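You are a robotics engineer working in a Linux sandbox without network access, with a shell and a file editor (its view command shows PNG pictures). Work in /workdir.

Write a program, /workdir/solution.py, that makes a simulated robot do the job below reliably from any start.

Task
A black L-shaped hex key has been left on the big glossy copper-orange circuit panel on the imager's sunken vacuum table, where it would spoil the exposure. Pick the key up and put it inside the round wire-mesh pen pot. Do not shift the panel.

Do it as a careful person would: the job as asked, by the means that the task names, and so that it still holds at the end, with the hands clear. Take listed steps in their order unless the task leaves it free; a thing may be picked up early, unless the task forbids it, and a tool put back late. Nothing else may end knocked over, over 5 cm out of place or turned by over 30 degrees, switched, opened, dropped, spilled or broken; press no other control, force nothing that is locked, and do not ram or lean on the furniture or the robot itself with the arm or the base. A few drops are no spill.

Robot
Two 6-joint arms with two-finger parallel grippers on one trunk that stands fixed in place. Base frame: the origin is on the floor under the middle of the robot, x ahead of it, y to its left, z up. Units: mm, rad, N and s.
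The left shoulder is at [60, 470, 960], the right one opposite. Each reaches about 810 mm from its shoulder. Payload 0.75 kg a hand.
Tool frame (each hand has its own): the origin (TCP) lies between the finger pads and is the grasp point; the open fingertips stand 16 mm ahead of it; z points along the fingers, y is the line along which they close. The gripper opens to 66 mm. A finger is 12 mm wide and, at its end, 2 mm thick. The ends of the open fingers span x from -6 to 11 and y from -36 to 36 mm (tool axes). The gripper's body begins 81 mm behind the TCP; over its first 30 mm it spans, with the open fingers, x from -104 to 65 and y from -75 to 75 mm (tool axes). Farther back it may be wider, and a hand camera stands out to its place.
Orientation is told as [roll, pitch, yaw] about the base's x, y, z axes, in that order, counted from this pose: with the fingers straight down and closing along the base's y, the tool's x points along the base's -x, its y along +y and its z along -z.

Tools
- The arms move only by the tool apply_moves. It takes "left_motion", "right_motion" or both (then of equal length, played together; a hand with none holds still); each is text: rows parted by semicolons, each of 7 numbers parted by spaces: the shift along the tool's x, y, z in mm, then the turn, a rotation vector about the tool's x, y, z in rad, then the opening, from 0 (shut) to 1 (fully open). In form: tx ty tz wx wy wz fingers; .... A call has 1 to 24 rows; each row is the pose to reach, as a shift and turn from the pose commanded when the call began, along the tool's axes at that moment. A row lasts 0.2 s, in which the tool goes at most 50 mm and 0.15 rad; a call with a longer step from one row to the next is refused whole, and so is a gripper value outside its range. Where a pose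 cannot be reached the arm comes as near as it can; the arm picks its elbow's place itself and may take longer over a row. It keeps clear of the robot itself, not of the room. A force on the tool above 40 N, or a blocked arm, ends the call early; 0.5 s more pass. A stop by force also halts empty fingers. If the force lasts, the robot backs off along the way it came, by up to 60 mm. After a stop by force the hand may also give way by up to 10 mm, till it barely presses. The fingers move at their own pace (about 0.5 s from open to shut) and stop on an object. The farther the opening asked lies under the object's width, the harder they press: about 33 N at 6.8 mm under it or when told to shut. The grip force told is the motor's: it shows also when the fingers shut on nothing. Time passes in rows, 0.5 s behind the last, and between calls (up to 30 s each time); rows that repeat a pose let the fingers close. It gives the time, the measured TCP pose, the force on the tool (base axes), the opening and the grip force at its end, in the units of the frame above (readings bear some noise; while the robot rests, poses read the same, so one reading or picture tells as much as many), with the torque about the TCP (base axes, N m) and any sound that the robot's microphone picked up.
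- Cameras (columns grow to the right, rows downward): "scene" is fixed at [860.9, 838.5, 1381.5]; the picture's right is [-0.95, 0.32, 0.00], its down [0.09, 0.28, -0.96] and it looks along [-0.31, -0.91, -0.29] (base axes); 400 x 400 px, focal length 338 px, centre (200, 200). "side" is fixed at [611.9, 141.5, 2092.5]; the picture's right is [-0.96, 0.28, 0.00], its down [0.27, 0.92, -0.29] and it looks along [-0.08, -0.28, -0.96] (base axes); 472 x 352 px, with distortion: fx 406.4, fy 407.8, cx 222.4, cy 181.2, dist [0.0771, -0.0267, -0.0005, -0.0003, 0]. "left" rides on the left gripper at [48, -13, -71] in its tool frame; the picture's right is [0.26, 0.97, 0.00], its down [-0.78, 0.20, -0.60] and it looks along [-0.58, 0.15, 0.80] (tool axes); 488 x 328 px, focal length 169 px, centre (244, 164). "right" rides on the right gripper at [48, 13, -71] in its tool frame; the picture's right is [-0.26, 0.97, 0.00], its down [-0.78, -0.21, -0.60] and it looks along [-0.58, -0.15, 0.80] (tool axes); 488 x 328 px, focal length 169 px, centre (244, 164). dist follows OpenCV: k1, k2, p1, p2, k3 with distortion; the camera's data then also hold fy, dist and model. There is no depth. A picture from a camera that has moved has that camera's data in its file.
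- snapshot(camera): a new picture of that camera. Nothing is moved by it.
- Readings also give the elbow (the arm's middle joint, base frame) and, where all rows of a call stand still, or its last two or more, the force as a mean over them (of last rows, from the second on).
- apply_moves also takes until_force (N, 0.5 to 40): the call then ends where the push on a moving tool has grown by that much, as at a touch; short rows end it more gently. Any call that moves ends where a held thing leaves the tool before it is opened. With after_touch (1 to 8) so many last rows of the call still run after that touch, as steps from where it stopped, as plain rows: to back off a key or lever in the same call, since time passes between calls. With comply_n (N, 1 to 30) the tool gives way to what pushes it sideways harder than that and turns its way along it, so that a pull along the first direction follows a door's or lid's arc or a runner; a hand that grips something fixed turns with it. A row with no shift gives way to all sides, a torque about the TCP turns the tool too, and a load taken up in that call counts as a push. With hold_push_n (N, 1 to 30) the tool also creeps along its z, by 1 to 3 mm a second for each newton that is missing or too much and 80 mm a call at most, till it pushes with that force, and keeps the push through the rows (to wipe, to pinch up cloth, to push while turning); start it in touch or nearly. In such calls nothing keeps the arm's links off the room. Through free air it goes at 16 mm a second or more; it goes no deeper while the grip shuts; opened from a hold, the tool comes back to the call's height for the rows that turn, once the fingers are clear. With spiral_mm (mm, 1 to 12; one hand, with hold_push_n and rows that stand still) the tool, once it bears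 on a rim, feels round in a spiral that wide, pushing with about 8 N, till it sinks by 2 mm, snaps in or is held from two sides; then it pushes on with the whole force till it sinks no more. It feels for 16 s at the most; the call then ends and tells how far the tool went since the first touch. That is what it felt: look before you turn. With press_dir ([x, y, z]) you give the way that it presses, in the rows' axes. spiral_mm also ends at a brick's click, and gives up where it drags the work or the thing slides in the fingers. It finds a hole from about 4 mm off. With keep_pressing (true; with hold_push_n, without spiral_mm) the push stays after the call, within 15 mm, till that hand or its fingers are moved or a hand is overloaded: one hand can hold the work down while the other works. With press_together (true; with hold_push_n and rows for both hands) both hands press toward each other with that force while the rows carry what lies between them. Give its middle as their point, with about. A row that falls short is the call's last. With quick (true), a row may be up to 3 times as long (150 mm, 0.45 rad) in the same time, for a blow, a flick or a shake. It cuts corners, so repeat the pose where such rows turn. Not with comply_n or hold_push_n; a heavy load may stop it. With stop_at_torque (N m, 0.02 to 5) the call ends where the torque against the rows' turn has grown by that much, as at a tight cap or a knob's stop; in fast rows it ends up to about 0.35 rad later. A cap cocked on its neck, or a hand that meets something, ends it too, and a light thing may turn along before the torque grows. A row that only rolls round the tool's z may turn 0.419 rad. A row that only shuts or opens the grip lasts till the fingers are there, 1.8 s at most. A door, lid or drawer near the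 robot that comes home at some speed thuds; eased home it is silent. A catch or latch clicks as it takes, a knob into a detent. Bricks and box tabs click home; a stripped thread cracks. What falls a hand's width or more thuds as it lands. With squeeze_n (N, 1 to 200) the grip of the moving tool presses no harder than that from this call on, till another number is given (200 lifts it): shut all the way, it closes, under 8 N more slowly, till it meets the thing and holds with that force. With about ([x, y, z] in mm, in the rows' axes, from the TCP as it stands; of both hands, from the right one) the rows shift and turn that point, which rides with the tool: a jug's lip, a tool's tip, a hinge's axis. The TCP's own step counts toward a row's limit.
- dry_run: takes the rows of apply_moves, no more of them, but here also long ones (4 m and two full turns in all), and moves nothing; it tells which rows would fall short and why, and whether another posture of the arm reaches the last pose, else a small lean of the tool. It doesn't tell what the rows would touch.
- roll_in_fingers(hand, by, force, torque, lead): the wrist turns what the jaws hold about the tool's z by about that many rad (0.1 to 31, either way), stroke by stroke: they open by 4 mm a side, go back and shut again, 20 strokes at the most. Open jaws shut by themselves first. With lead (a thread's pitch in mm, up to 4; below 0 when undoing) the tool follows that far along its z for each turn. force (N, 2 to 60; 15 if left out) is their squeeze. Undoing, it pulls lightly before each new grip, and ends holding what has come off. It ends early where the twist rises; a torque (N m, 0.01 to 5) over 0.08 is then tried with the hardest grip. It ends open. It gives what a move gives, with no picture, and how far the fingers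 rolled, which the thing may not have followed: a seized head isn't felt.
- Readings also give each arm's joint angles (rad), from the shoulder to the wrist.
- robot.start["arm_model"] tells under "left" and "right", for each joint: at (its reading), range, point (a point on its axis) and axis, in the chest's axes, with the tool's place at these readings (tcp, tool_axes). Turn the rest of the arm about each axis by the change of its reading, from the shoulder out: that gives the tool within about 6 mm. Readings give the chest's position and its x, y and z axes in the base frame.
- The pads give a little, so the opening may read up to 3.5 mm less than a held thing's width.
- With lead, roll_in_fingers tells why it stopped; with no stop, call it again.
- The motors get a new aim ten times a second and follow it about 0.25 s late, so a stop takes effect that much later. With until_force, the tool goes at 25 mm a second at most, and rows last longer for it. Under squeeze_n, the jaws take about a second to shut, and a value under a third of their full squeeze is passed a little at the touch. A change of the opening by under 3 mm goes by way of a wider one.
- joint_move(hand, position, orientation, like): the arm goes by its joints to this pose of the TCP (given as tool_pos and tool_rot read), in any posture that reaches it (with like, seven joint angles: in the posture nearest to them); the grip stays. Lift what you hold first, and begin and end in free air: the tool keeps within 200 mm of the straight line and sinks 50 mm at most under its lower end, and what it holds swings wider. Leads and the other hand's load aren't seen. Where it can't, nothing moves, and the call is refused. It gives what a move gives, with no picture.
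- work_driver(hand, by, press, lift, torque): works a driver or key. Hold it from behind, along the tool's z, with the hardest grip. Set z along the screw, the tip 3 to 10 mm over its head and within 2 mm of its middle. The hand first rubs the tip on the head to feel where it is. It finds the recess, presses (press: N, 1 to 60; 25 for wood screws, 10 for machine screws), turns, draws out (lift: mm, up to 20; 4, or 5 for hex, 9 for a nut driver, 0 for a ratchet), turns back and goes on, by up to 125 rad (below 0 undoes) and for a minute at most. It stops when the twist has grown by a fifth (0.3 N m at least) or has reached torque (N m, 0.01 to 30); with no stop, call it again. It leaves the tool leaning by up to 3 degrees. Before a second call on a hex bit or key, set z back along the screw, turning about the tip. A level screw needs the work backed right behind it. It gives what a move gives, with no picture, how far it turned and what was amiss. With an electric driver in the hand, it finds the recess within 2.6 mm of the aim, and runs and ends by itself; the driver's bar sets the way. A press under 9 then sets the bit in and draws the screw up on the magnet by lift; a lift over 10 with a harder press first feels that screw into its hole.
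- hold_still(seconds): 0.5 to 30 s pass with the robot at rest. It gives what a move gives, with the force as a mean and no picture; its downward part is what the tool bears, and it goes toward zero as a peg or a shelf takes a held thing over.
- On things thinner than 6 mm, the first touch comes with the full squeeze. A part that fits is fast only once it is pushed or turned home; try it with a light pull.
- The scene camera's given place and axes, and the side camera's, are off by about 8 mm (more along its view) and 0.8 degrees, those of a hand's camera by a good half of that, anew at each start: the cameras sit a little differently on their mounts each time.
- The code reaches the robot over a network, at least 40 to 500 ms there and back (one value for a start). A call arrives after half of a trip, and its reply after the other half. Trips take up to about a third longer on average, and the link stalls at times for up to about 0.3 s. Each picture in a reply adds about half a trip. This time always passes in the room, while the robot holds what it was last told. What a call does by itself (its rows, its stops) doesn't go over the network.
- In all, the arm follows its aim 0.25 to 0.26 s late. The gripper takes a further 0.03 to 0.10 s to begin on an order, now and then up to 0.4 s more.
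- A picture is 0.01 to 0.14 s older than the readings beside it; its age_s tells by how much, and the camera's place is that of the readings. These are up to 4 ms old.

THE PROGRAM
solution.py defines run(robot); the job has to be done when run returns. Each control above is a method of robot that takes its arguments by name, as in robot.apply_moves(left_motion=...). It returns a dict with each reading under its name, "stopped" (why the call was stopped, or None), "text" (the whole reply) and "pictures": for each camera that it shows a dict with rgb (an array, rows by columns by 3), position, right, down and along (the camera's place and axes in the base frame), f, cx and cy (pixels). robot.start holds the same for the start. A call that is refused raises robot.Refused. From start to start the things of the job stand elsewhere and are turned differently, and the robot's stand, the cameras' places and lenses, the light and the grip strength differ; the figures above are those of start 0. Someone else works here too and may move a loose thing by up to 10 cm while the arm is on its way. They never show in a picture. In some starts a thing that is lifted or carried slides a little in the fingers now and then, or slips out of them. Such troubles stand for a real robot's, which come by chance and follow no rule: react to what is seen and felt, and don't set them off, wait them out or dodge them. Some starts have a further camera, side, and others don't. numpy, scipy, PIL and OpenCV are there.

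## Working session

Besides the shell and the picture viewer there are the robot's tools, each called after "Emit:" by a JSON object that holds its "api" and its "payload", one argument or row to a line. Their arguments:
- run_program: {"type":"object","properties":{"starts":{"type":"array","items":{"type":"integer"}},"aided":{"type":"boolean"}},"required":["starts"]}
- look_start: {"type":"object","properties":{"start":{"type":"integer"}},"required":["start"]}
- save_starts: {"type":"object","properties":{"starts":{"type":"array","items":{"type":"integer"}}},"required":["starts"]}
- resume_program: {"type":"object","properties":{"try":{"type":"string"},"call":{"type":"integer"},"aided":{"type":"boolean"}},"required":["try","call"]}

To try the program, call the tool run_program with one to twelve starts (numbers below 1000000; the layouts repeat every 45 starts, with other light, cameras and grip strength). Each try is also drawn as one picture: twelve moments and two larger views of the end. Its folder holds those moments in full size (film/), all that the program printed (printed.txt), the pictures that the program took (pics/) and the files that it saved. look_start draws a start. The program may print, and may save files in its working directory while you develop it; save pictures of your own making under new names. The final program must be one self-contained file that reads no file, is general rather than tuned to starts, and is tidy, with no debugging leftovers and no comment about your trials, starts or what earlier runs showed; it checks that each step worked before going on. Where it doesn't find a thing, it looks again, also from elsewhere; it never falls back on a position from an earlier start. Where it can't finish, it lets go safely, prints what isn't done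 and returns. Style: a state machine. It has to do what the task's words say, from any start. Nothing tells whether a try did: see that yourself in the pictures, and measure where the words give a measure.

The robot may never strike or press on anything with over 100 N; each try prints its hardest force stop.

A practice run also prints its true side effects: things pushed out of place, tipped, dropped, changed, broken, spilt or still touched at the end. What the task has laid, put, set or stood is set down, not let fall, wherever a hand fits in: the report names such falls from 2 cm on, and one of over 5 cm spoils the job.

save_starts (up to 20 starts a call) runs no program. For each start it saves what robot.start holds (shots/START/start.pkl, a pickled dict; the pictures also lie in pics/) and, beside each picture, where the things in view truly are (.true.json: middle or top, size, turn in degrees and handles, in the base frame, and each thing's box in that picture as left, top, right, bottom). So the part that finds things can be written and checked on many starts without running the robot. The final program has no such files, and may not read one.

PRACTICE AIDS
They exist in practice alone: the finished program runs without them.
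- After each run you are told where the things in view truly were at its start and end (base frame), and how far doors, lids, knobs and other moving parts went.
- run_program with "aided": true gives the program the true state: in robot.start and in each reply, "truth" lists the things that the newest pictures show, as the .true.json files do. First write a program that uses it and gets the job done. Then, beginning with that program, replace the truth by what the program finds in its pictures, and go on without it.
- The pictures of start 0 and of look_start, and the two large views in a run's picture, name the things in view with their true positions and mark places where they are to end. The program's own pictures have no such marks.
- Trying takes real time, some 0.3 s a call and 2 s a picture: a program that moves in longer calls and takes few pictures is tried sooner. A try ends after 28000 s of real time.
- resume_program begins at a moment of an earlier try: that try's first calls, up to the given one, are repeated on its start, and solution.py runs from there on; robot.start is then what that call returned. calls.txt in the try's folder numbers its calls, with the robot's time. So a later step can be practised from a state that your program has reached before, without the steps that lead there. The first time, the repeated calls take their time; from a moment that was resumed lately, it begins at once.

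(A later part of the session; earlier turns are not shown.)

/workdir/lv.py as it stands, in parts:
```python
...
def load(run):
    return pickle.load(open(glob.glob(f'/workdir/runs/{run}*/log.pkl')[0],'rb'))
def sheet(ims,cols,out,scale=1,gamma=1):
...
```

View /workdir/v/a.png

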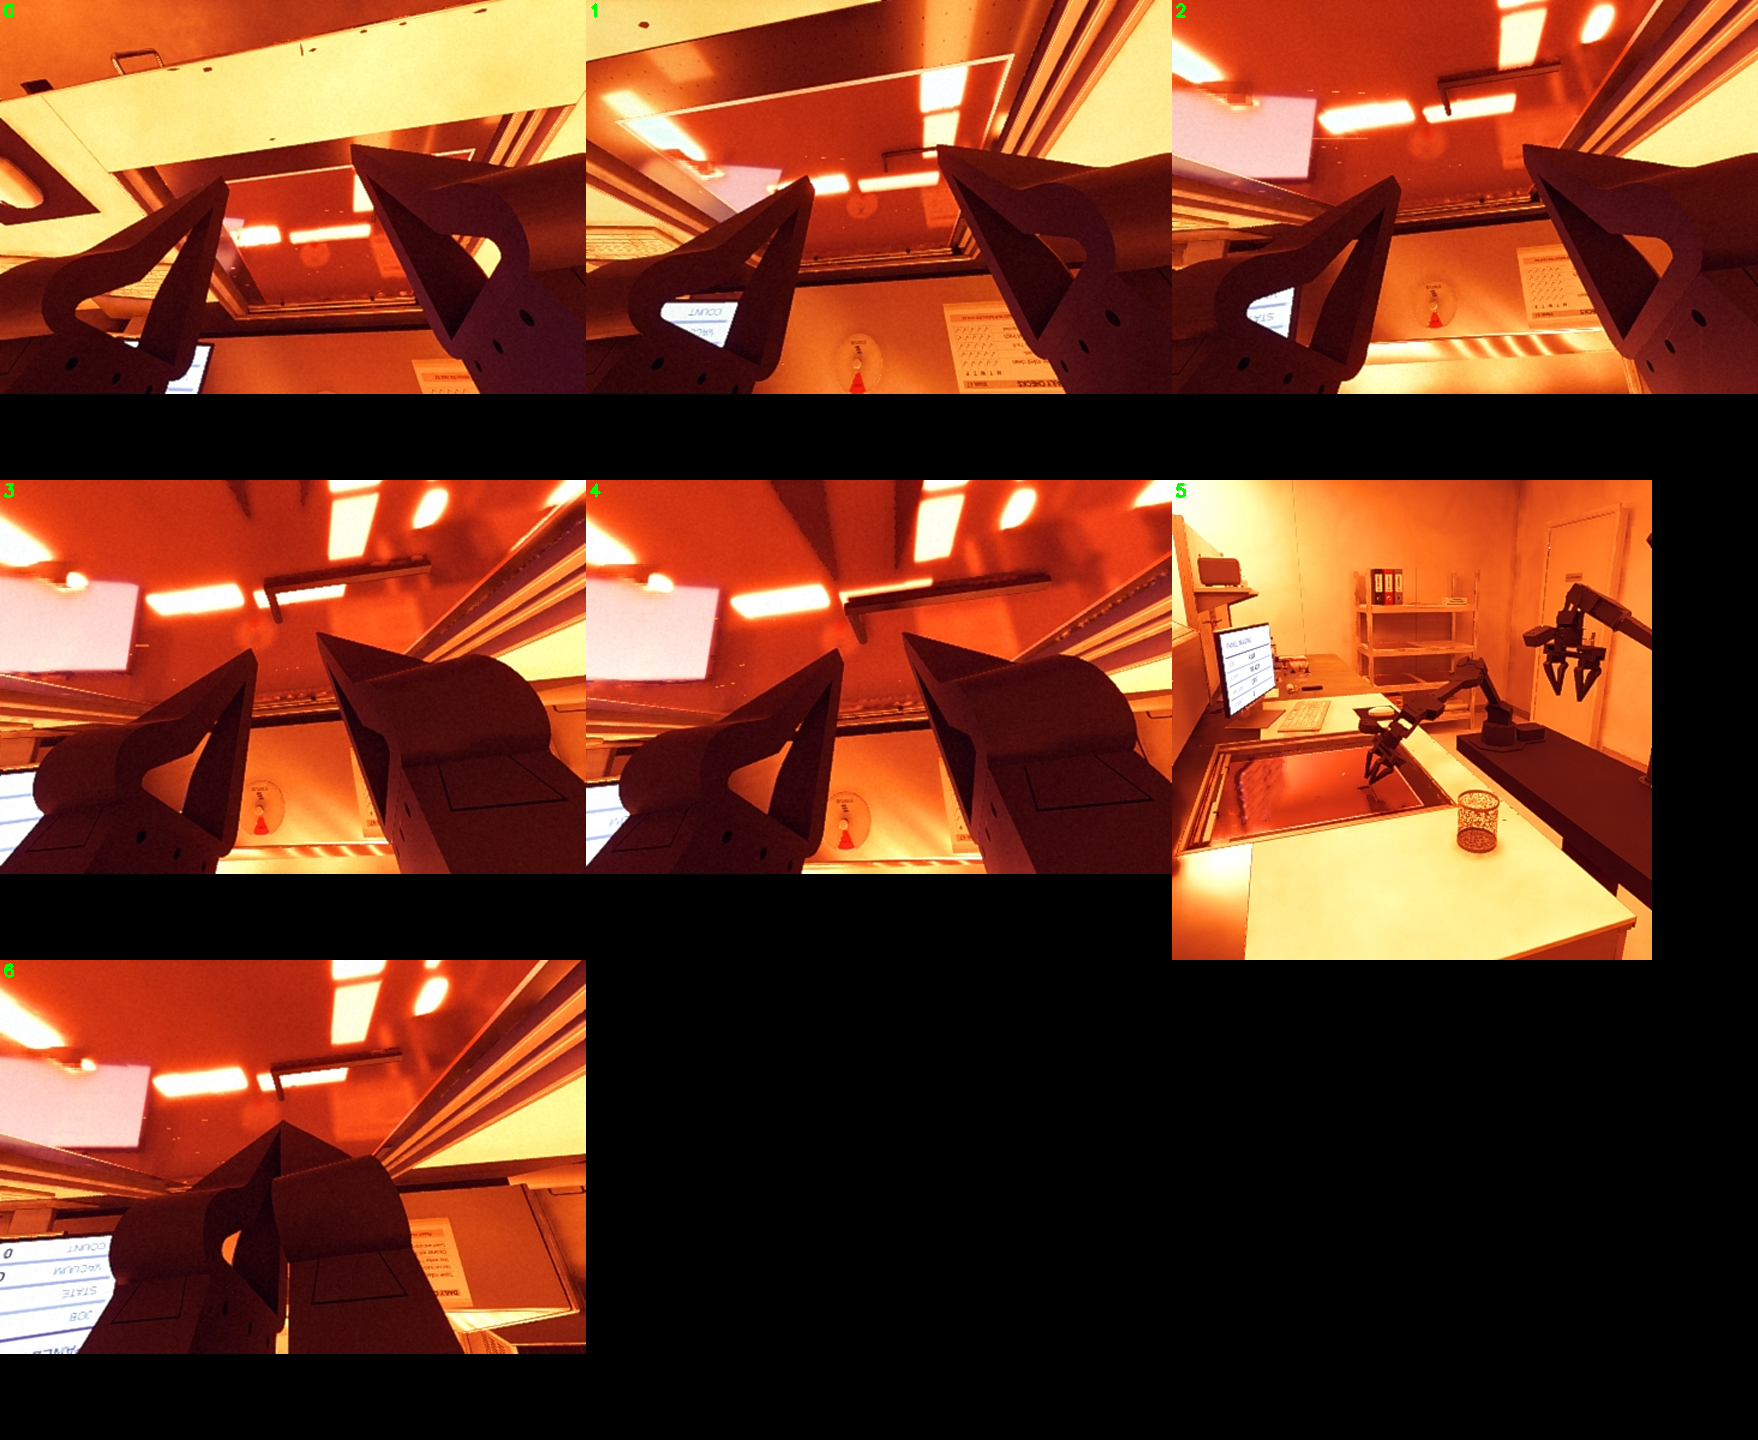

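```bash
cd /workdir; cat > kin.py <<'E'
import numpy as np
from scipy.spatial.transform import Rotation as Ro
R0=np.diag([-1.,1,-1])
def pose(r,h): return np.array(r[h+'_tool_pos'],float), Ro.from_euler('xyz',r[h+'_tool_rot']).as_matrix()@R0
IDX=[0,1,3,4,5,6]
class Arm:
    def __init__(s,start,h):
        m=start['arm_model'][h]
        s.at=np.array(m['at'])[IDX]; s.pt=np.array(m['point'])[IDX]+[0,0,960]; s.ax=np.array(m['axis'])[IDX]
        s.ax/=np.linalg.norm(s.ax,axis=1)[:,None]
        s.tcp=np.array(m['tcp'])+[0,0,960]; s.R=Ro.from_matrix(np.array(m['tool_axes']).T).as_matrix()
    def fk(s,q,jac=False):
        R=np.eye(3);t=np.zeros(3);A=[];P=[]
        for i in range(6):
            A.append(R@s.ax[i]);P.append(R@s.pt[i]+t)
            Ri=Ro.from_rotvec(s.ax[i]*(q[i]-s.at[i])).as_matrix()
            t=t+R@(s.pt[i]-Ri@s.pt[i]);R=R@Ri
        p=R@s.tcp+t
        if jac:
            A=np.array(A);P=np.array(P)
            return p,R@s.R,np.vstack([np.cross(A,p-P).T,A.T])
        return p,R@s.R
    def ik(s,p,R,q):
        q=np.array(q,float)
        for _ in range(50):
            p1,R1,J=s.fk(q,True)
            e=np.r_[p-p1,Ro.from_matrix(R@R1.T).as_rotvec()]
            d=np.linalg.solve(J,e); q+=d*min(1,0.3/np.abs(d).max())
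            if np.abs(d).max()<1e-7: break
        return q
E
cat > a2.py <<'E'
from kin import *; from lv import load; import sys
np.set_printoptions(precision=1,suppress=True,linewidth=200)
L=load(sys.argv[1]); A={h:Arm(L[0][1],h) for h in('left','right')}
prev=None
for t,r in L[1:]:
    if t[0]=='snap': continue
    h=t[1];q=np.array(r[h+'_joint angles'])[IDX]
    p,R=pose(r,h); pf,Rf,J=A[h].fk(q,True)
    qm=A[h].ik(p,R,q)
    qc=A[h].ik(*t[2],q)
    tau=J.T@np.r_[np.array(r[h+'_contact_force'])/1000,r[h+'_ft_torque']]
    print('%6s'%t[0],'q',np.round(q,2).tolist(),'err mrad',(qm-qc)*1000,'dcmd',(qc-(prev if prev is not None else qc))*1000,'tau',tau,'fk',pf-p)
    prev=qc
E
python3 a2.py 003
```

```text
survey q [0.47, 0.08, 1.35, -0.0, 1.73, 0.47] err mrad [ 3.2 -4.5  9.8 -3.1  4.1  5.7] dcmd [0. 0. 0. 0. 0. 0.] tau [-0.1  1.1  5.   0.   3.4 -0.1] fk [ 0.2 -0.3 -0.1]
    s2 q [0.64, 0.5, 0.92, -0.16, 1.52, 0.63] err mrad [-0.4  8.7 -5.5 -1.  13.4 -4.7] dcmd [ 179.9  414.2 -410.1 -156.1 -214.6  173. ] tau [-1.4  2.9  6.9  0.   5.5 -0. ] fk [ 0.5 -0.4  0.2]
    s3 q [0.62, 0.59, 1.09, -0.41, 0.98, 0.76] err mrad [ 4.7  0.4 -8.4  2.4  9.8 -1.8] dcmd [ -31.7   91.9  177.1 -254.1 -538.1  125.6] tau [ 1.  -3.5 -3.  -0.2 -0.9 -0. ] fk [ 0.3 -0.4  0.4]
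    s4 q [0.58, 0.72, 1.01, -0.4, 0.94, 0.74] err mrad [ 1.9  5.2  1.8  2.2  9.3 -3.4] dcmd [-32.  129.9 -95.5   6.7 -44.1 -19.1] tau [-1.   1.6  6.   0.4  4.8 -0. ] fk [ 0.3 -0.3 -0.5]
    s5 q [0.56, 0.8, 0.95, -0.4, 0.92, 0.73] err mrad [ 0.7  8.6 -6.9  5.  14.5 -6.1] dcmd [-14.9  76.6 -56.6   1.9 -24.2  -7.2] tau [-0.9  1.8  6.1  0.4  5.  -0. ] fk [ 0.4 -0.4  0.8]
     y q [0.56, 0.81, 0.94, -0.4, 0.92, 0.73] err mrad [-2.9  7.9 -4.   4.6  7.  -6.5] dcmd [ 3.1  5.1 -9.5 -0.3  5.2  1.3] tau [-1.5  1.9  6.1  0.3  4.8 -0. ] fk [ 0.1 -0.2  0.4]
     y q [0.57, 0.81, 0.93, -0.4, 0.92, 0.73] err mrad [-2.9  7.4 -2.   0.6  5.4 -3.6] dcmd [ 3.   5.1 -9.6 -0.3  5.3  1.3] tau [-2.2  2.   6.4  0.3  4.8  0. ] fk [ 0.5 -0.3  0. ]
     y q [0.57, 0.82, 0.92, -0.4, 0.93, 0.73] err mrad [-3.2  7.9 -5.4 -0.1  9.1 -6. ] dcmd [ 3.   5.2 -9.8 -0.3  5.4  1.2] tau [-2.5  2.1  6.3  0.2  4.8  0. ] fk [0.1 0.1 0.2]
     y q [0.57, 0.82, 0.92, -0.4, 0.93, 0.73] err mrad [ -0.   13.4 -15.9  -0.3  15.   -4.8] dcmd [-3.  -5.2  9.8  0.3 -5.4 -1.2] tau [-0.8  0.8  3.1  0.2  2.4  0. ] fk [-0.1 -0.3 -0.1]
     y q [0.57, 0.82, 0.92, -0.4, 0.93, 0.73] err mrad [  2.9  18.4 -23.1  -0.4  20.1  -4.7] dcmd [-3.  -5.1  9.6  0.3 -5.3 -1.3] tau [ 1.  -3.5 -4.3 -0.3 -2.2  0. ] fk [0.2 0.  0.2]
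     y q [0.57, 0.82, 0.93, -0.4, 0.92, 0.73] err mrad [  4.5  23.3 -24.4  -3.3  19.6  -0.5] dcmd [-3.1 -5.1  9.5  0.3 -5.2 -1.3] tau [ 1.5 -3.3 -4.3 -0.2 -2.4  0. ] fk [ 0.1 -0.1  0.2]
     z q [0.57, 0.82, 0.93, -0.4, 0.92, 0.73] err mrad [  3.5  24.6 -20.1  -3.   14.3  -2.2] dcmd [-0.  -1.6 -3.7  1.6  4.9 -2.7] tau [ 0.4 -0.8 -1.5 -0.1 -1.  -0. ] fk [0.1 0.4 0.4]
     z q [0.57, 0.82, 0.93, -0.4, 0.92, 0.73] err mrad [  2.9  26.7 -17.   -4.3  10.5  -2. ] dcmd [-0.  -1.6 -3.8  1.6  5.  -2.6] tau [ 0.1  0.2  0.1  0.  -0.2 -0. ] fk [ 0.3 -0.2  0.4]
     z q [0.57, 0.82, 0.93, -0.4, 0.93, 0.72] err mrad [  1.7  27.  -10.5  -3.3   8.8  -3.3] dcmd [-0.  -1.5 -3.9  1.6  5.  -2.6] tau [-0.6  2.8  3.4  0.3  1.7 -0. ] fk [0.  0.1 0.4]
     z q [0.57, 0.82, 0.93, -0.4, 0.93, 0.72] err mrad [  1.6  25.8 -15.3  -1.5  14.4  -6.3] dcmd [ 0.   1.5  3.9 -1.6 -5.   2.6] tau [ 1.9 -1.8 -3.9 -0.1 -2.7 -0. ] fk [0.1 0.2 0.3]
     z q [0.56, 0.82, 0.93, -0.4, 0.92, 0.73] err mrad [  1.3  24.8 -19.3   1.1  16.8  -7.9] dcmd [ 0.   1.6  3.8 -1.6 -5.   2.6] tau [ 0.9 -1.1 -2.5 -0.1 -1.7  0. ] fk [ 0.7 -0.7  0.2]
     z q [0.56, 0.82, 0.94, -0.4, 0.92, 0.73] err mrad [  1.5  24.  -19.4  -1.3  17.   -4.9] dcmd [ 0.   1.6  3.7 -1.6 -4.9  2.7] tau [ 0.5 -3.2 -4.7 -0.4 -2.7  0. ] fk [ 0.3 -0.9 -0.2]
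    s3 q [0.61, 0.64, 1.09, -0.41, 0.97, 0.76] err mrad [  0.8  47.6 -11.   -1.5   3.6   1.6] dcmd [  46.9 -206.5  152.1   -8.7   68.3   26.3] tau [ 1.4 -0.2 -5.7 -0.3 -5.   0.1] fk [-0.1  0.1 -0.3]
```

```bash
cd /workdir; cat > a3.py <<'E'
from kin import *; from lv import *
L=load('003')
P=[p for t,r in L[1:] for c,p in r.get('pictures',{}).items() if c=='right']
a=P[4]['rgb'][60:150,190:410]
b=P[2]['rgb'][30:120,190:410]
c=P[5]['rgb'][110:200,130:350]
ims=[a,b,c,a[...,0],b[...,0],np.clip(c[...,0].astype(int)*2,0,255).astype('uint8')]
sheet(ims,3,'v/a.png',3)
print(P[4]['rgb'][80:112,320].tolist())
E
python3 a3.py
```

```text
[[170, 41, 24], [124, 15, 4], [107, 14, 10], [104, 14, 12], [111, 19, 16], [116, 23, 20], [105, 17, 15], [87, 9, 8], [78, 7, 5], [82, 11, 10], [88, 15, 12], [89, 9, 5], [103, 9, 0], [158, 46, 25], [194, 66, 35], [194, 60, 26], [194, 57, 23], [196, 59, 24], [197, 59, 25], [184, 38, 6], [226, 67, 31], [238, 67, 28], [234, 61, 23], [232, 61, 22], [236, 62, 22], [242, 69, 25], [245, 71, 24], [246, 70, 23], [252, 75, 25], [255, 79, 28], [255, 81, 27], [253, 80, 25]]
```

View /workdir/v/a.png

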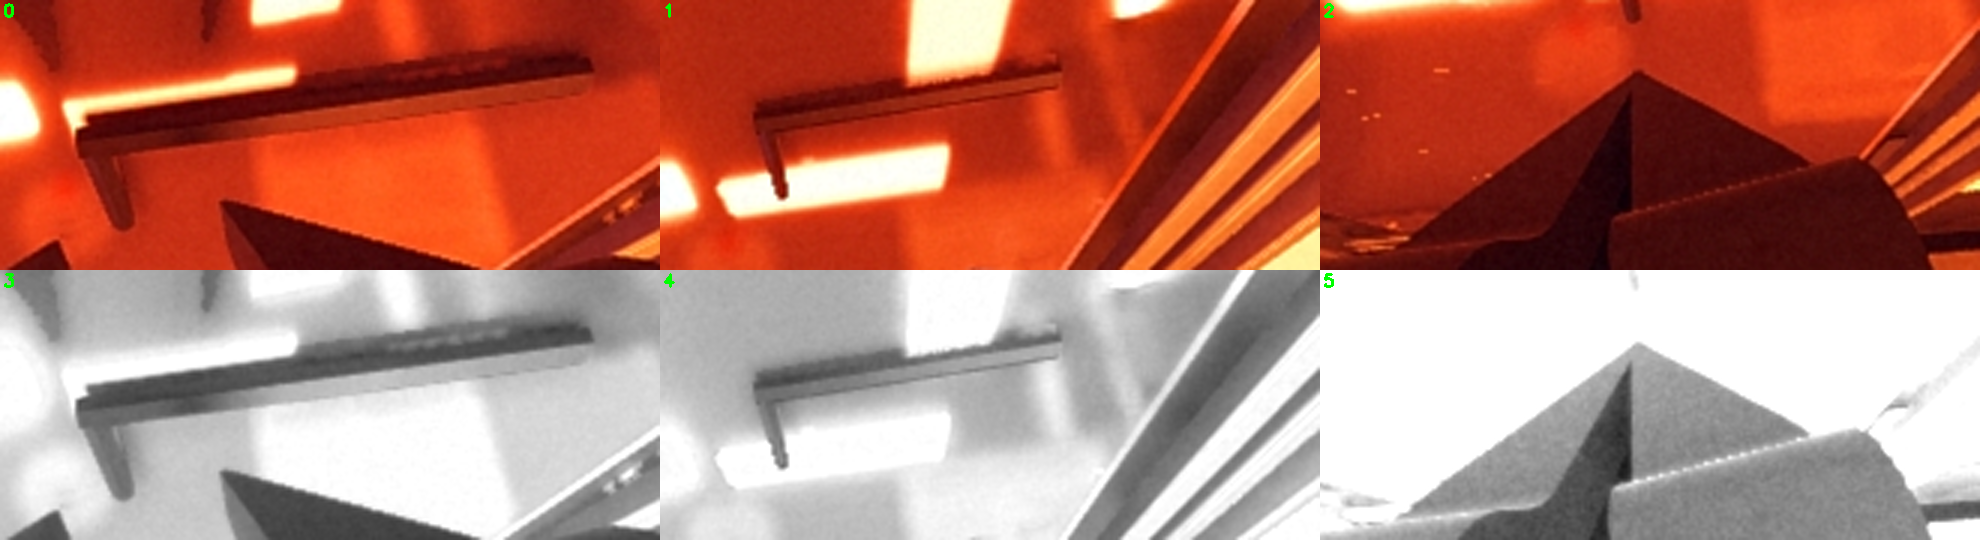

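```bash
cd /workdir; cat > a4.py <<'E'
from kin import *; from lv import *
L=load('003')
def proj(p,X):
    v=np.asarray(X,float)-p['position']
    z=v@p['along']
    return np.stack([p['cx']+p['f']*(v@p['right'])/z,p['cy']+p['f']*(v@p['down'])/z],-1)
ims=[];last=L[0][1]
for t,r in L:
    if 'right_tool_pos' in r: last=r
    if 'right' not in r.get('pictures',{}): continue
    p=r['pictures']['right']
    S=1.6
    im=cv2.resize(p['rgb'],None,fx=S,fy=S,interpolation=cv2.INTER_CUBIC)
    def line(X,c):
        X=np.array(X,float); X=np.vstack([np.linspace(a,b,30) for a,b in zip(X[:-1],X[1:])]); X=X[(X-p['position'])@p['along']>10]
        cv2.polylines(im,[(proj(p,X)*S*8).astype(np.int32)],False,c,1,cv2.LINE_AA,3)
    line([[634,-82,877],[634,-175,877],[669,-175,877]],(0,255,0))
    line([[794+a*266.5,-260+b*228.5,874] for a,b in((-1,-1),(-1,1),(1,1),(1,-1),(-1,-1))],(0,255,255))
    tp,R=pose(last,'right');w=last['right_width']/2
    for s in(-1,1): line([tp+R@[-4,s*w,16],tp+R@[8,s*w,16]],(0,0,255))
    print(R.T@(p['position']-tp), R.T@p['along'])
    ims.append(im)
sheet(ims[1:5],2,'v/a.png')
E
python3 a4.py
```

```text
[ 47.97150802  12.50477486 -69.16100797] [-0.57652718 -0.15235529  0.80282741]
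[ 47.92472041  12.57326128 -69.25593314] [-0.57789456 -0.15187465  0.80185715]
[ 48.5556775   12.29272856 -69.04292149] [-0.57798009 -0.15137707  0.80188145]
[ 49.01552163  12.45957529 -69.17555654] [-0.5770877  -0.15376469  0.80212773]
[ 48.72904995  12.49391296 -69.17659886] [-0.57744158 -0.15278281  0.80208721]
[ 49.04110275  12.50588764 -69.15875227] [-0.57803146 -0.15253043  0.8016864 ]
[ 48.91498791  12.46546764 -69.39046097] [-0.57740973 -0.15279808  0.80201514]
```

View /workdir/v/a.png

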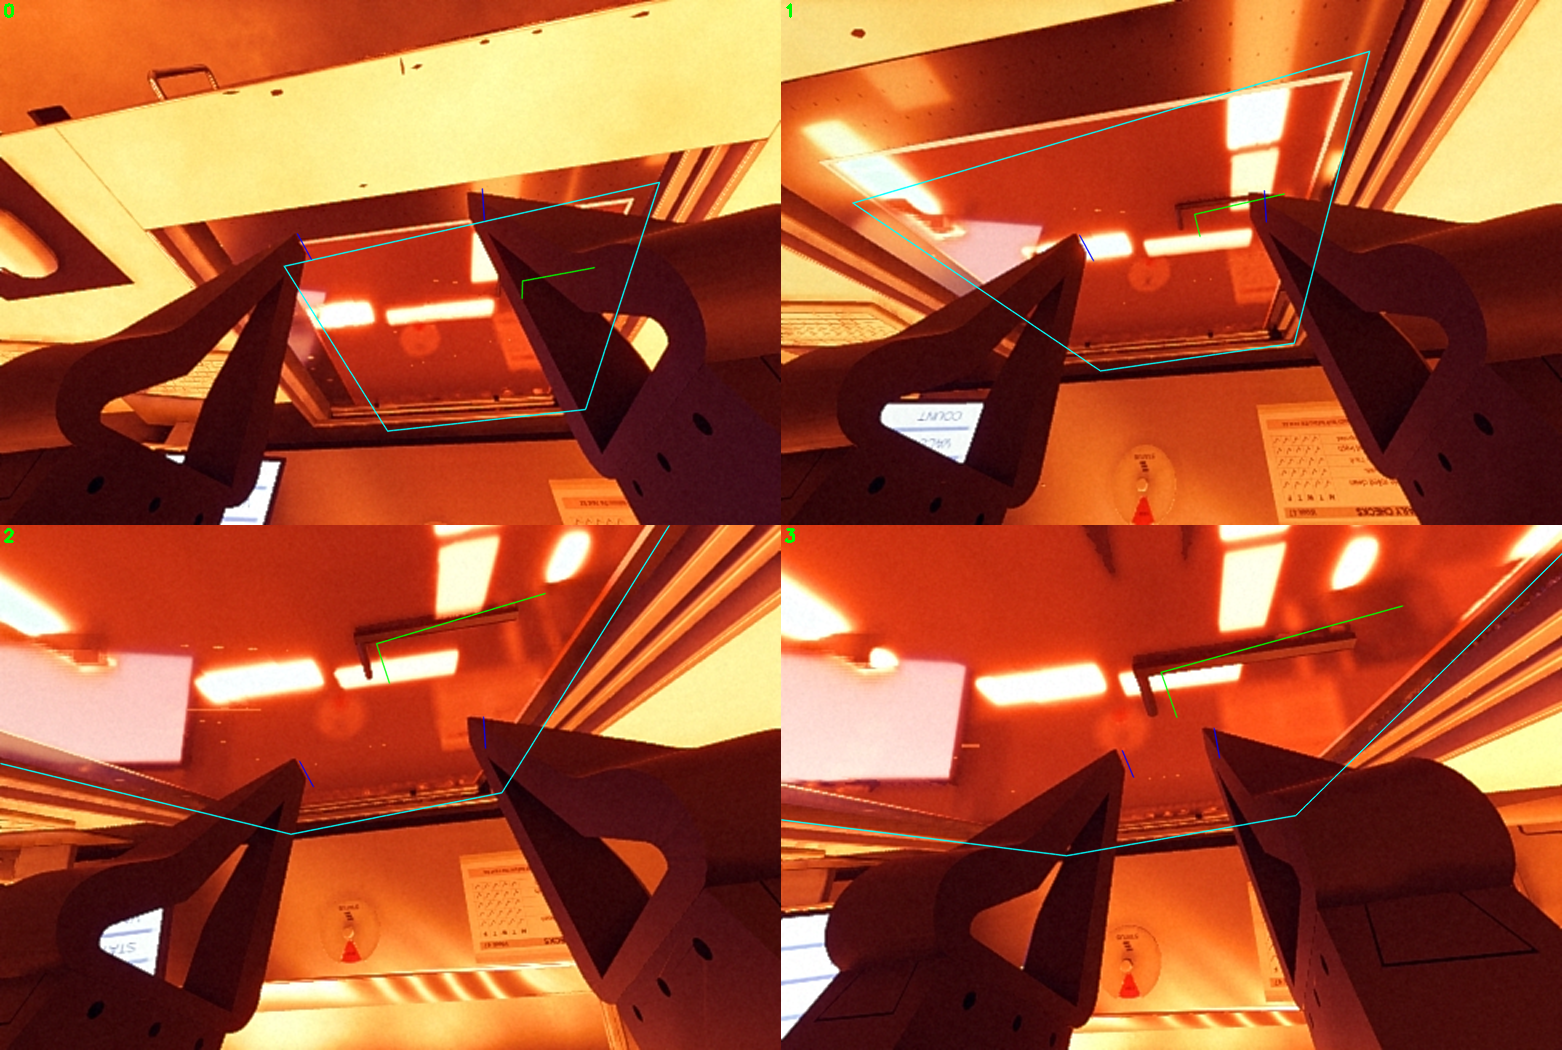

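```bash
cd /workdir; cat > man.py <<'E'
import numpy as np, cv2
from scipy.spatial.transform import Rotation as Ro
def axes(p): 
    return Ro.from_matrix(np.stack([p['right'],p['down'],p['along']],1)).as_matrix()
def segs(p):
    rgb=p['rgb'].astype(np.float32)
    g=np.clip(0.5*rgb[...,0]+0.5*rgb[...,1],0,255)
    s=cv2.createLineSegmentDetector(cv2.LSD_REFINE_STD).detect(g.astype(np.uint8))[0][:,0]
    L=np.hypot(s[:,2]-s[:,0],s[:,3]-s[:,1]); s=s[L>14];L=L[L>14]
    mid=(s[:,:2]+s[:,2:])/2; nn=np.stack([s[:,1]-s[:,3],s[:,2]-s[:,0]],1)/L[:,None]
    red=cv2.GaussianBlur(rgb[...,0],(0,0),1)
    def at(q): return red[np.clip(q[:,1].round().astype(int),0,red.shape[0]-1),np.clip(q[:,0].round().astype(int),0,red.shape[1]-1)]
    keep=np.maximum(at(mid+3*nn),at(mid-3*nn))>110
    return s[keep],L[keep]
def fit(p,R=None,sig=0.07):
    s,L=segs(p)
    def ray(q):
        v=np.c_[(q[:,0]+.5-p['cx'])/p['f'],(q[:,1]+.5-p['cy'])/p['f'],np.ones(len(q))];return v/np.linalg.norm(v,axis=1)[:,None]
    R=axes(p) if R is None else R
    a,b=ray(s[:,:2])@R.T,ray(s[:,2:])@R.T
    n=np.cross(a,b); span=np.linalg.norm(n,axis=1); n/=span[:,None]
    tol=np.hypot(0.004,0.35/L)
    w=np.minimum(L,80)
    g=np.radians(np.arange(-10,10.1,1.25)); G=np.stack(np.meshgrid(g,g,g),-1).reshape(-1,3)
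    M=Ro.from_rotvec(G).as_matrix()
    r=np.abs(np.einsum('gij,nj->gni',M,n)).min(2)
    sc=(w*np.exp(-0.5*(r/np.hypot(tol,0.012))**2)).sum(1)-20*(G**2).sum(1)/sig**2
    E=M[sc.argmax()]
    for it in range(12):
        m=n@E.T; k=np.abs(m).argmin(1); r=m[np.arange(len(m)),k]
        J=np.cross(m,np.eye(3)[k])
        t=np.hypot(tol,0.012*0.6**it)
        ww=1/t**2/(1+(r/t/1.5)**2)**2
        H=(J*ww[:,None]).T@J+np.eye(3)/sig**2
        d=-np.linalg.solve(H,J.T@(ww*r)+Ro.from_matrix(E).as_rotvec()/sig**2)
        E=Ro.from_rotvec(d).as_matrix()@E
    return E,np.sqrt(np.diag(np.linalg.inv(H))),(s,k,np.abs(r)<2*tol)
E
cat > a5.py <<'E'
from kin import *; from lv import *; import man, pickle, sys
np.set_printoptions(precision=1,suppress=True,linewidth=200)
L=load('003')
for t,r in L:
    if 'right' in r.get('pictures',{}):
        p=r['pictures']['right'];E,sd,_=man.fit(p)
        print(np.degrees(Ro.from_matrix(E).as_rotvec()),np.degrees(sd))
for s in range(30):
    d=pickle.load(open(f'shots/{s}/start.pkl','rb'))
    o=[]
    for c in('left','right','scene'):
        E,sd,_=man.fit(d['pictures'][c]); o+=[np.degrees(Ro.from_matrix(E).as_rotvec()),round(np.degrees(sd).max(),1)]
    print(s,*o)
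E
time python3 a5.py
```

```text
[-2.2 -1.9  5.4] [0.1 0.2 0.1]
[-1.2 -2.7  5.7] [0.1 0.2 0.1]
[-2.  -2.7  5.8] [0.1 0.1 0.1]
[-3.8 -2.8  5.8] [0.1 0.1 0.2]
[-3.7 -2.6  6. ] [0.1 0.1 0.2]
[-3.7 -2.7  5.5] [0.2 0.1 0.2]
[-3.5 -2.5  6.2] [0.1 0.1 0.1]
0 [ 1.4 -2.  -0.7] 0.2 [-2.2 -1.9  5.4] 0.2 [-0.3 -0.1  0.2] 0.1
1 [ 1.   0.3 -0.7] 0.2 [-1.5 -2.2  0.2] 0.2 [-0.6 -0.4 -0.6] 0.1
2 [-0.   0.5  2.5] 0.2 [ 2.4 -2.2  1.3] 0.2 [ 0.5 -0.3  0.1] 0.2
3 [ 2.  -0.3 -0.4] 0.2 [-2.6  2.6 -1.5] 0.3 [ 0.1  0.7 -0.9] 0.2
4 [-0.2  2.1 -0.9] 0.2 [ 1.1  0.1 -2.8] 0.2 [ 0.3 -0.4  0. ] 0.1
5 [-4.6  0.1 -0.6] 0.2 [-0.7 -1.7 -1.3] 0.1 [0.  0.5 0.1] 0.2
6 [-4.4  3.6 -0.4] 0.2 [-1.2 -1.4 -2.7] 0.2 [ 0.6  1.  -0.2] 0.1
7 [-1.9 -0.5 -2.1] 0.2 [ 0.3 -0.  -1.4] 0.1 [ 1.   1.6 -0.3] 0.1
8 [ 0.9 -0.3 -1.5] 0.2 [0.3 3.8 4.5] 0.2 [ 0.4 -0.2  0.2] 0.3
9 [ 1.1 -0.1 -1.9] 0.2 [-1.   1.6 -2.1] 0.2 [ 1.2 -0.8  0.2] 0.1
10 [ 0.7 -3.5 -0.1] 0.2 [ 2.4  0.3 -0.8] 0.2 [ 0.2  0.4 -0.8] 0.2
11 [-2.6 -2.3  2.3] 0.2 [-0.9 -2.9 -2.1] 0.2 [ 0.3 -0.3 -0.8] 0.1
12 [-0.8 -0.9  6.1] 0.2 [-1.2  1.5 -0.4] 0.2 [0.2 0.2 0.1] 0.1
13 [ 1.1  0.6 -2.8] 0.2 [-1.1  0.5 -3.3] 0.1 [1.2 0.  0.3] 0.1
14 [0.  0.9 3.9] 0.2 [ 1.6  2.1 -4.5] 0.2 [0.1 0.7 0.4] 0.1
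15 [-1.9  1.4  1.2] 0.1 [ 4.9  0.2 -2.5] 0.2 [ 0.3  0.2 -0.7] 0.1
16 [-0.9 -0.3 -4.1] 0.2 [-3.3 -0.3 -0.1] 0.2 [ 0.3 -0.4  0.8] 0.2
17 [-2.3  2.1 -1. ] 0.1 [1.  1.8 3.1] 0.2 [-0.1 -0.1 -0.5] 0.1
18 [-1.   0.2  1.5] 0.3 [ 1.5 -1.2 -2.6] 0.3 [-0.3  0.1 -0.6] 0.1
19 [ 2.7  0.7 -0. ] 0.1 [-2.7 -1.2  2.2] 0.2 [ 0.4 -0.5 -0.5] 0.2
20 [ 1.7  0.1 -2.4] 0.2 [ 4.9 -0.4 -5.7] 0.2 [-0.2  0.5  0.4] 0.1
21 [1.2 1.9 0.8] 0.2 [ 2.1  0.6 -1.3] 0.2 [-1.1  0.1 -0.1] 0.1
22 [-1.1 -1.7 -0.7] 0.2 [-0.1 -0.6 -0.8] 0.2 [-0.9 -0.  -0.8] 0.2
23 [-1.2  3.7 -1.4] 0.2 [ 0.2 -1.3 -1.8] 0.4 [0.7 0.4 0. ] 0.2
24 [-2.8 -1.2  0.6] 0.2 [-3.4 -3.2  1.4] 0.2 [ 0.1  1.  -0. ] 0.2
25 [ 1.3 -2.2  1.3] 0.2 [ 3.  -2.1  1.3] 0.2 [-0.   0.2  0.7] 0.2
26 [ 1.9 -0.6  1.9] 0.2 [0.5 1.  2.7] 0.2 [-0.3 -0.7 -0.3] 0.2
27 [ 3.7  0.6 -5.9] 0.2 [ 1.3 -0.5 -0.6] 0.2 [-0.2 -0.9  0.2] 0.1
28 [0.9 1.9 4.1] 0.2 [-0.3 -1.1  3.4] 0.2 [ 1.   0.5 -0.2] 0.1
29 [-0.8 -0.4  3.1] 0.2 [-1.9  0.1 -1.7] 0.2 [-0.1  0.2 -0.3] 0.2
real	0m8.223s
user	0m8.187s
sys	0m0.208s
```

```bash
cd /workdir; cat > a6.py <<'E'
from kin import *; from lv import *
ims=[]
for s,c in((0,'right'),(8,'right'),(6,'right'),(0,'left'),(5,'left'),(17,'left')):
    d=pickle.load(open(f'shots/{s}/start.pkl','rb'))
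    a=d['pictures'][c]['rgb'][95:215,150:340]
    ims.append(a)
sheet(ims,3,'v/a.png',3.2,0.6)
E
python3 a6.py
```

```text
(no output)
```

View /workdir/v/a.png

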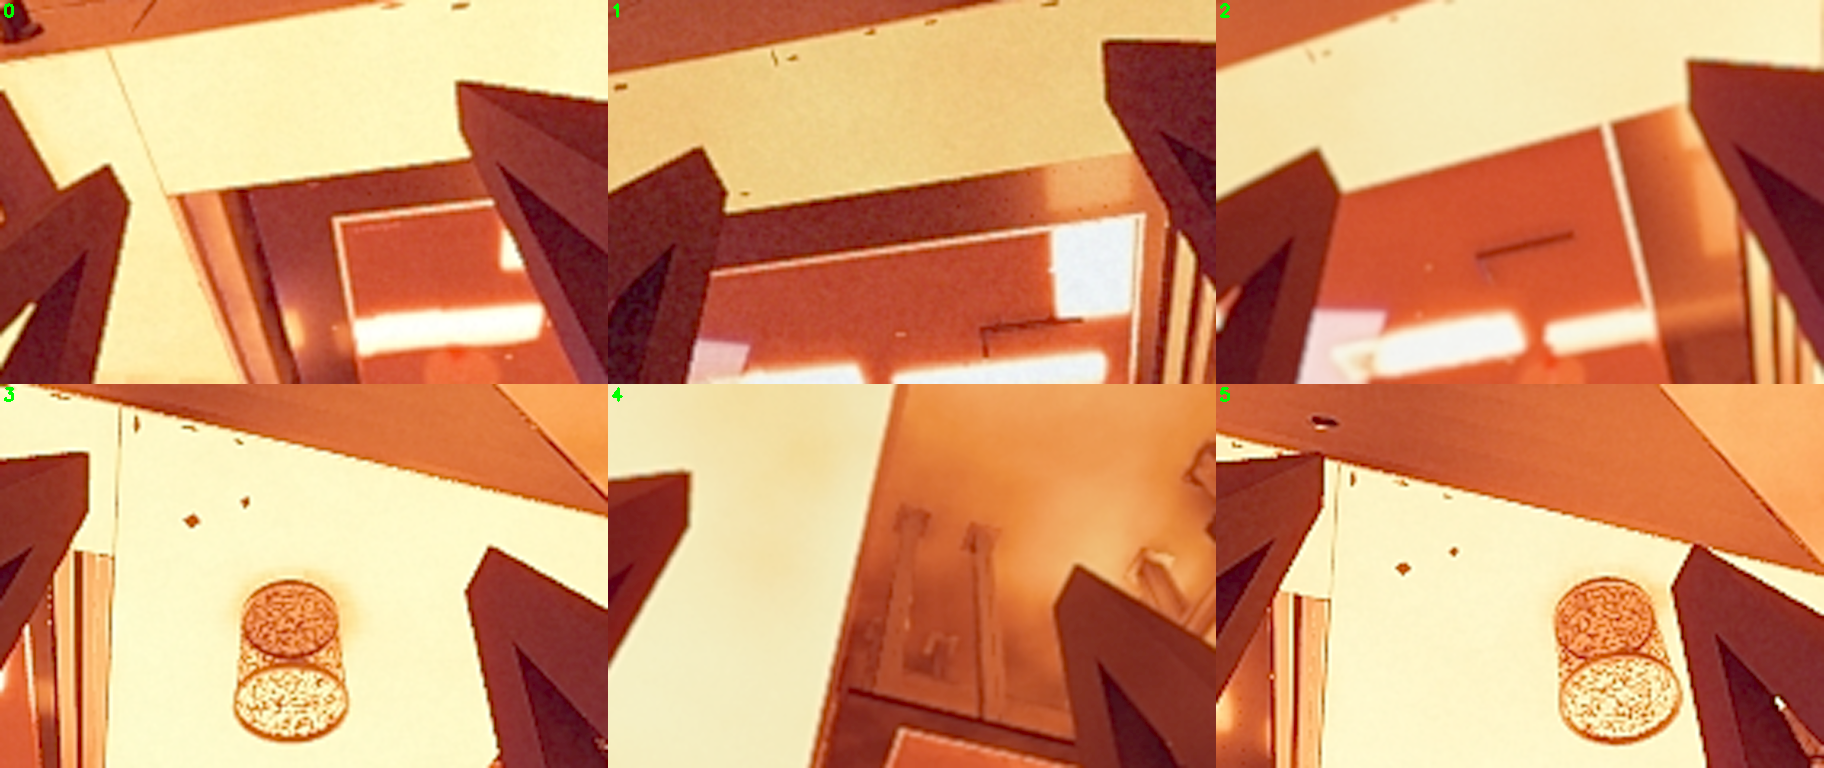

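```bash
cd /workdir; cat > tips.py <<'E'
from kin import *; import cv2
from scipy.optimize import least_squares
from scipy.ndimage import map_coordinates
def cam_in_tool(d,h):
    tp,R=pose(d,h);p=d['pictures'][h]
    return R.T@(p['position']-tp), R.T@Ro.from_matrix(np.stack([p['right'],p['down'],p['along']],1)).as_matrix()
def find(p,c,C,half=33.,TIP=(8,16)):
    g=np.log(cv2.GaussianBlur(p['rgb'].astype(np.float32).sum(2),(0,0),0.7)+30)
    def pr(X,c):
        v=(np.asarray(X,float)-c)@C; return np.stack([p['cx']+p['f']*v[...,0]/v[...,2],p['cy']+p['f']*v[...,1]/v[...,2]],-1)-0.5
    out=[];sc=[]
    for s in(-1,1):
        a=np.array([TIP[0],s*half,TIP[1]]);u=pr(a,c)
        e1=pr(a+[-5,0,0],c)-u;e2=pr(a+[1.0,s*5.0,-10],c)-u
        e1/=np.linalg.norm(e1);e2/=np.linalg.norm(e2)
        gx,gy=np.meshgrid(np.arange(-26,26.1,.5),np.arange(-26,26.1,.5))
        tot=[]
        for e,o in((e1,e2),(e2,e1)):
            n=np.array([-e[1],e[0]]);n*=-np.sign(n@o)
            acc=0
            for t in np.arange(2,11,1.5):
                q=u+e*t
                f=lambda d:map_coordinates(g,[q[1]+d*n[1]+gy,q[0]+d*n[0]+gx],order=1)
                acc=acc+np.tanh((f(1.2)-f(-1.2))/0.8)
            tot.append(acc/6)
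        S=np.sqrt(np.maximum(tot[0],0)*np.maximum(tot[1],0))
        i=np.unravel_index(S.argmax(),S.shape); out.append(u+[gx[i],gy[i]]); sc.append(S.max())
    X=np.array([[TIP[0],s*half,TIP[1]] for s in(-1,1)])
    r=least_squares(lambda d:(pr(X,c+d)-out).ravel(),np.zeros(3))
    return np.array(out),sc,r.x,np.abs(r.fun).max()
if __name__=='__main__':
    import pickle; from lv import sheet
    np.set_printoptions(precision=1,suppress=True,linewidth=200)
    ims=[]
    for h in('left','right'):
        D=[]
        for s in range(30):
            d=pickle.load(open(f'shots/{s}/start.pkl','rb'))
            c,C=cam_in_tool(d,h);p=d['pictures'][h]
            o,sc,dx,res=find(p,c,C); D.append(np.r_[dx,dx@C,res,min(sc)*10])
            for u in o:
                x,y=np.round(u).astype(int); a=cv2.resize(p['rgb'][y-12:y+13,x-12:x+13],None,fx=4,fy=4,interpolation=cv2.INTER_CUBIC)
                cv2.circle(a,(int((u[0]-x+12.5)*4),int((u[1]-y+12.5)*4)),2,(0,255,255),-1); ims.append(a)
        D=np.array(D);print(h,'mean',D.mean(0),'sd',D.std(0),'max',np.abs(D).max(0), 'minsc',D[:,-1].min())
    sheet(ims,16,'v/a.png',1,0.7)
E
python3 tips.py
```

```text
left mean [-1.1 -0.1  1.4 -0.4  0.1  1.7  0.3  8.1] sd [3.8 2.8 4.1 2.6 2.6 5.  0.3 1.1] max [ 9.1  6.7  8.1  5.   7.4 11.1  0.9  9.2] minsc 5.19293737411499
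right mean [-0.9  0.2 -2.4  0.4  2.  -1.4  1.6  6.9] sd [4.4 3.2 7.6 3.4 3.8 7.8 2.7 2.1] max [ 9.3 10.7 26.5 12.  12.9 23.4 10.5  8.9] minsc 2.1243972778320312
```

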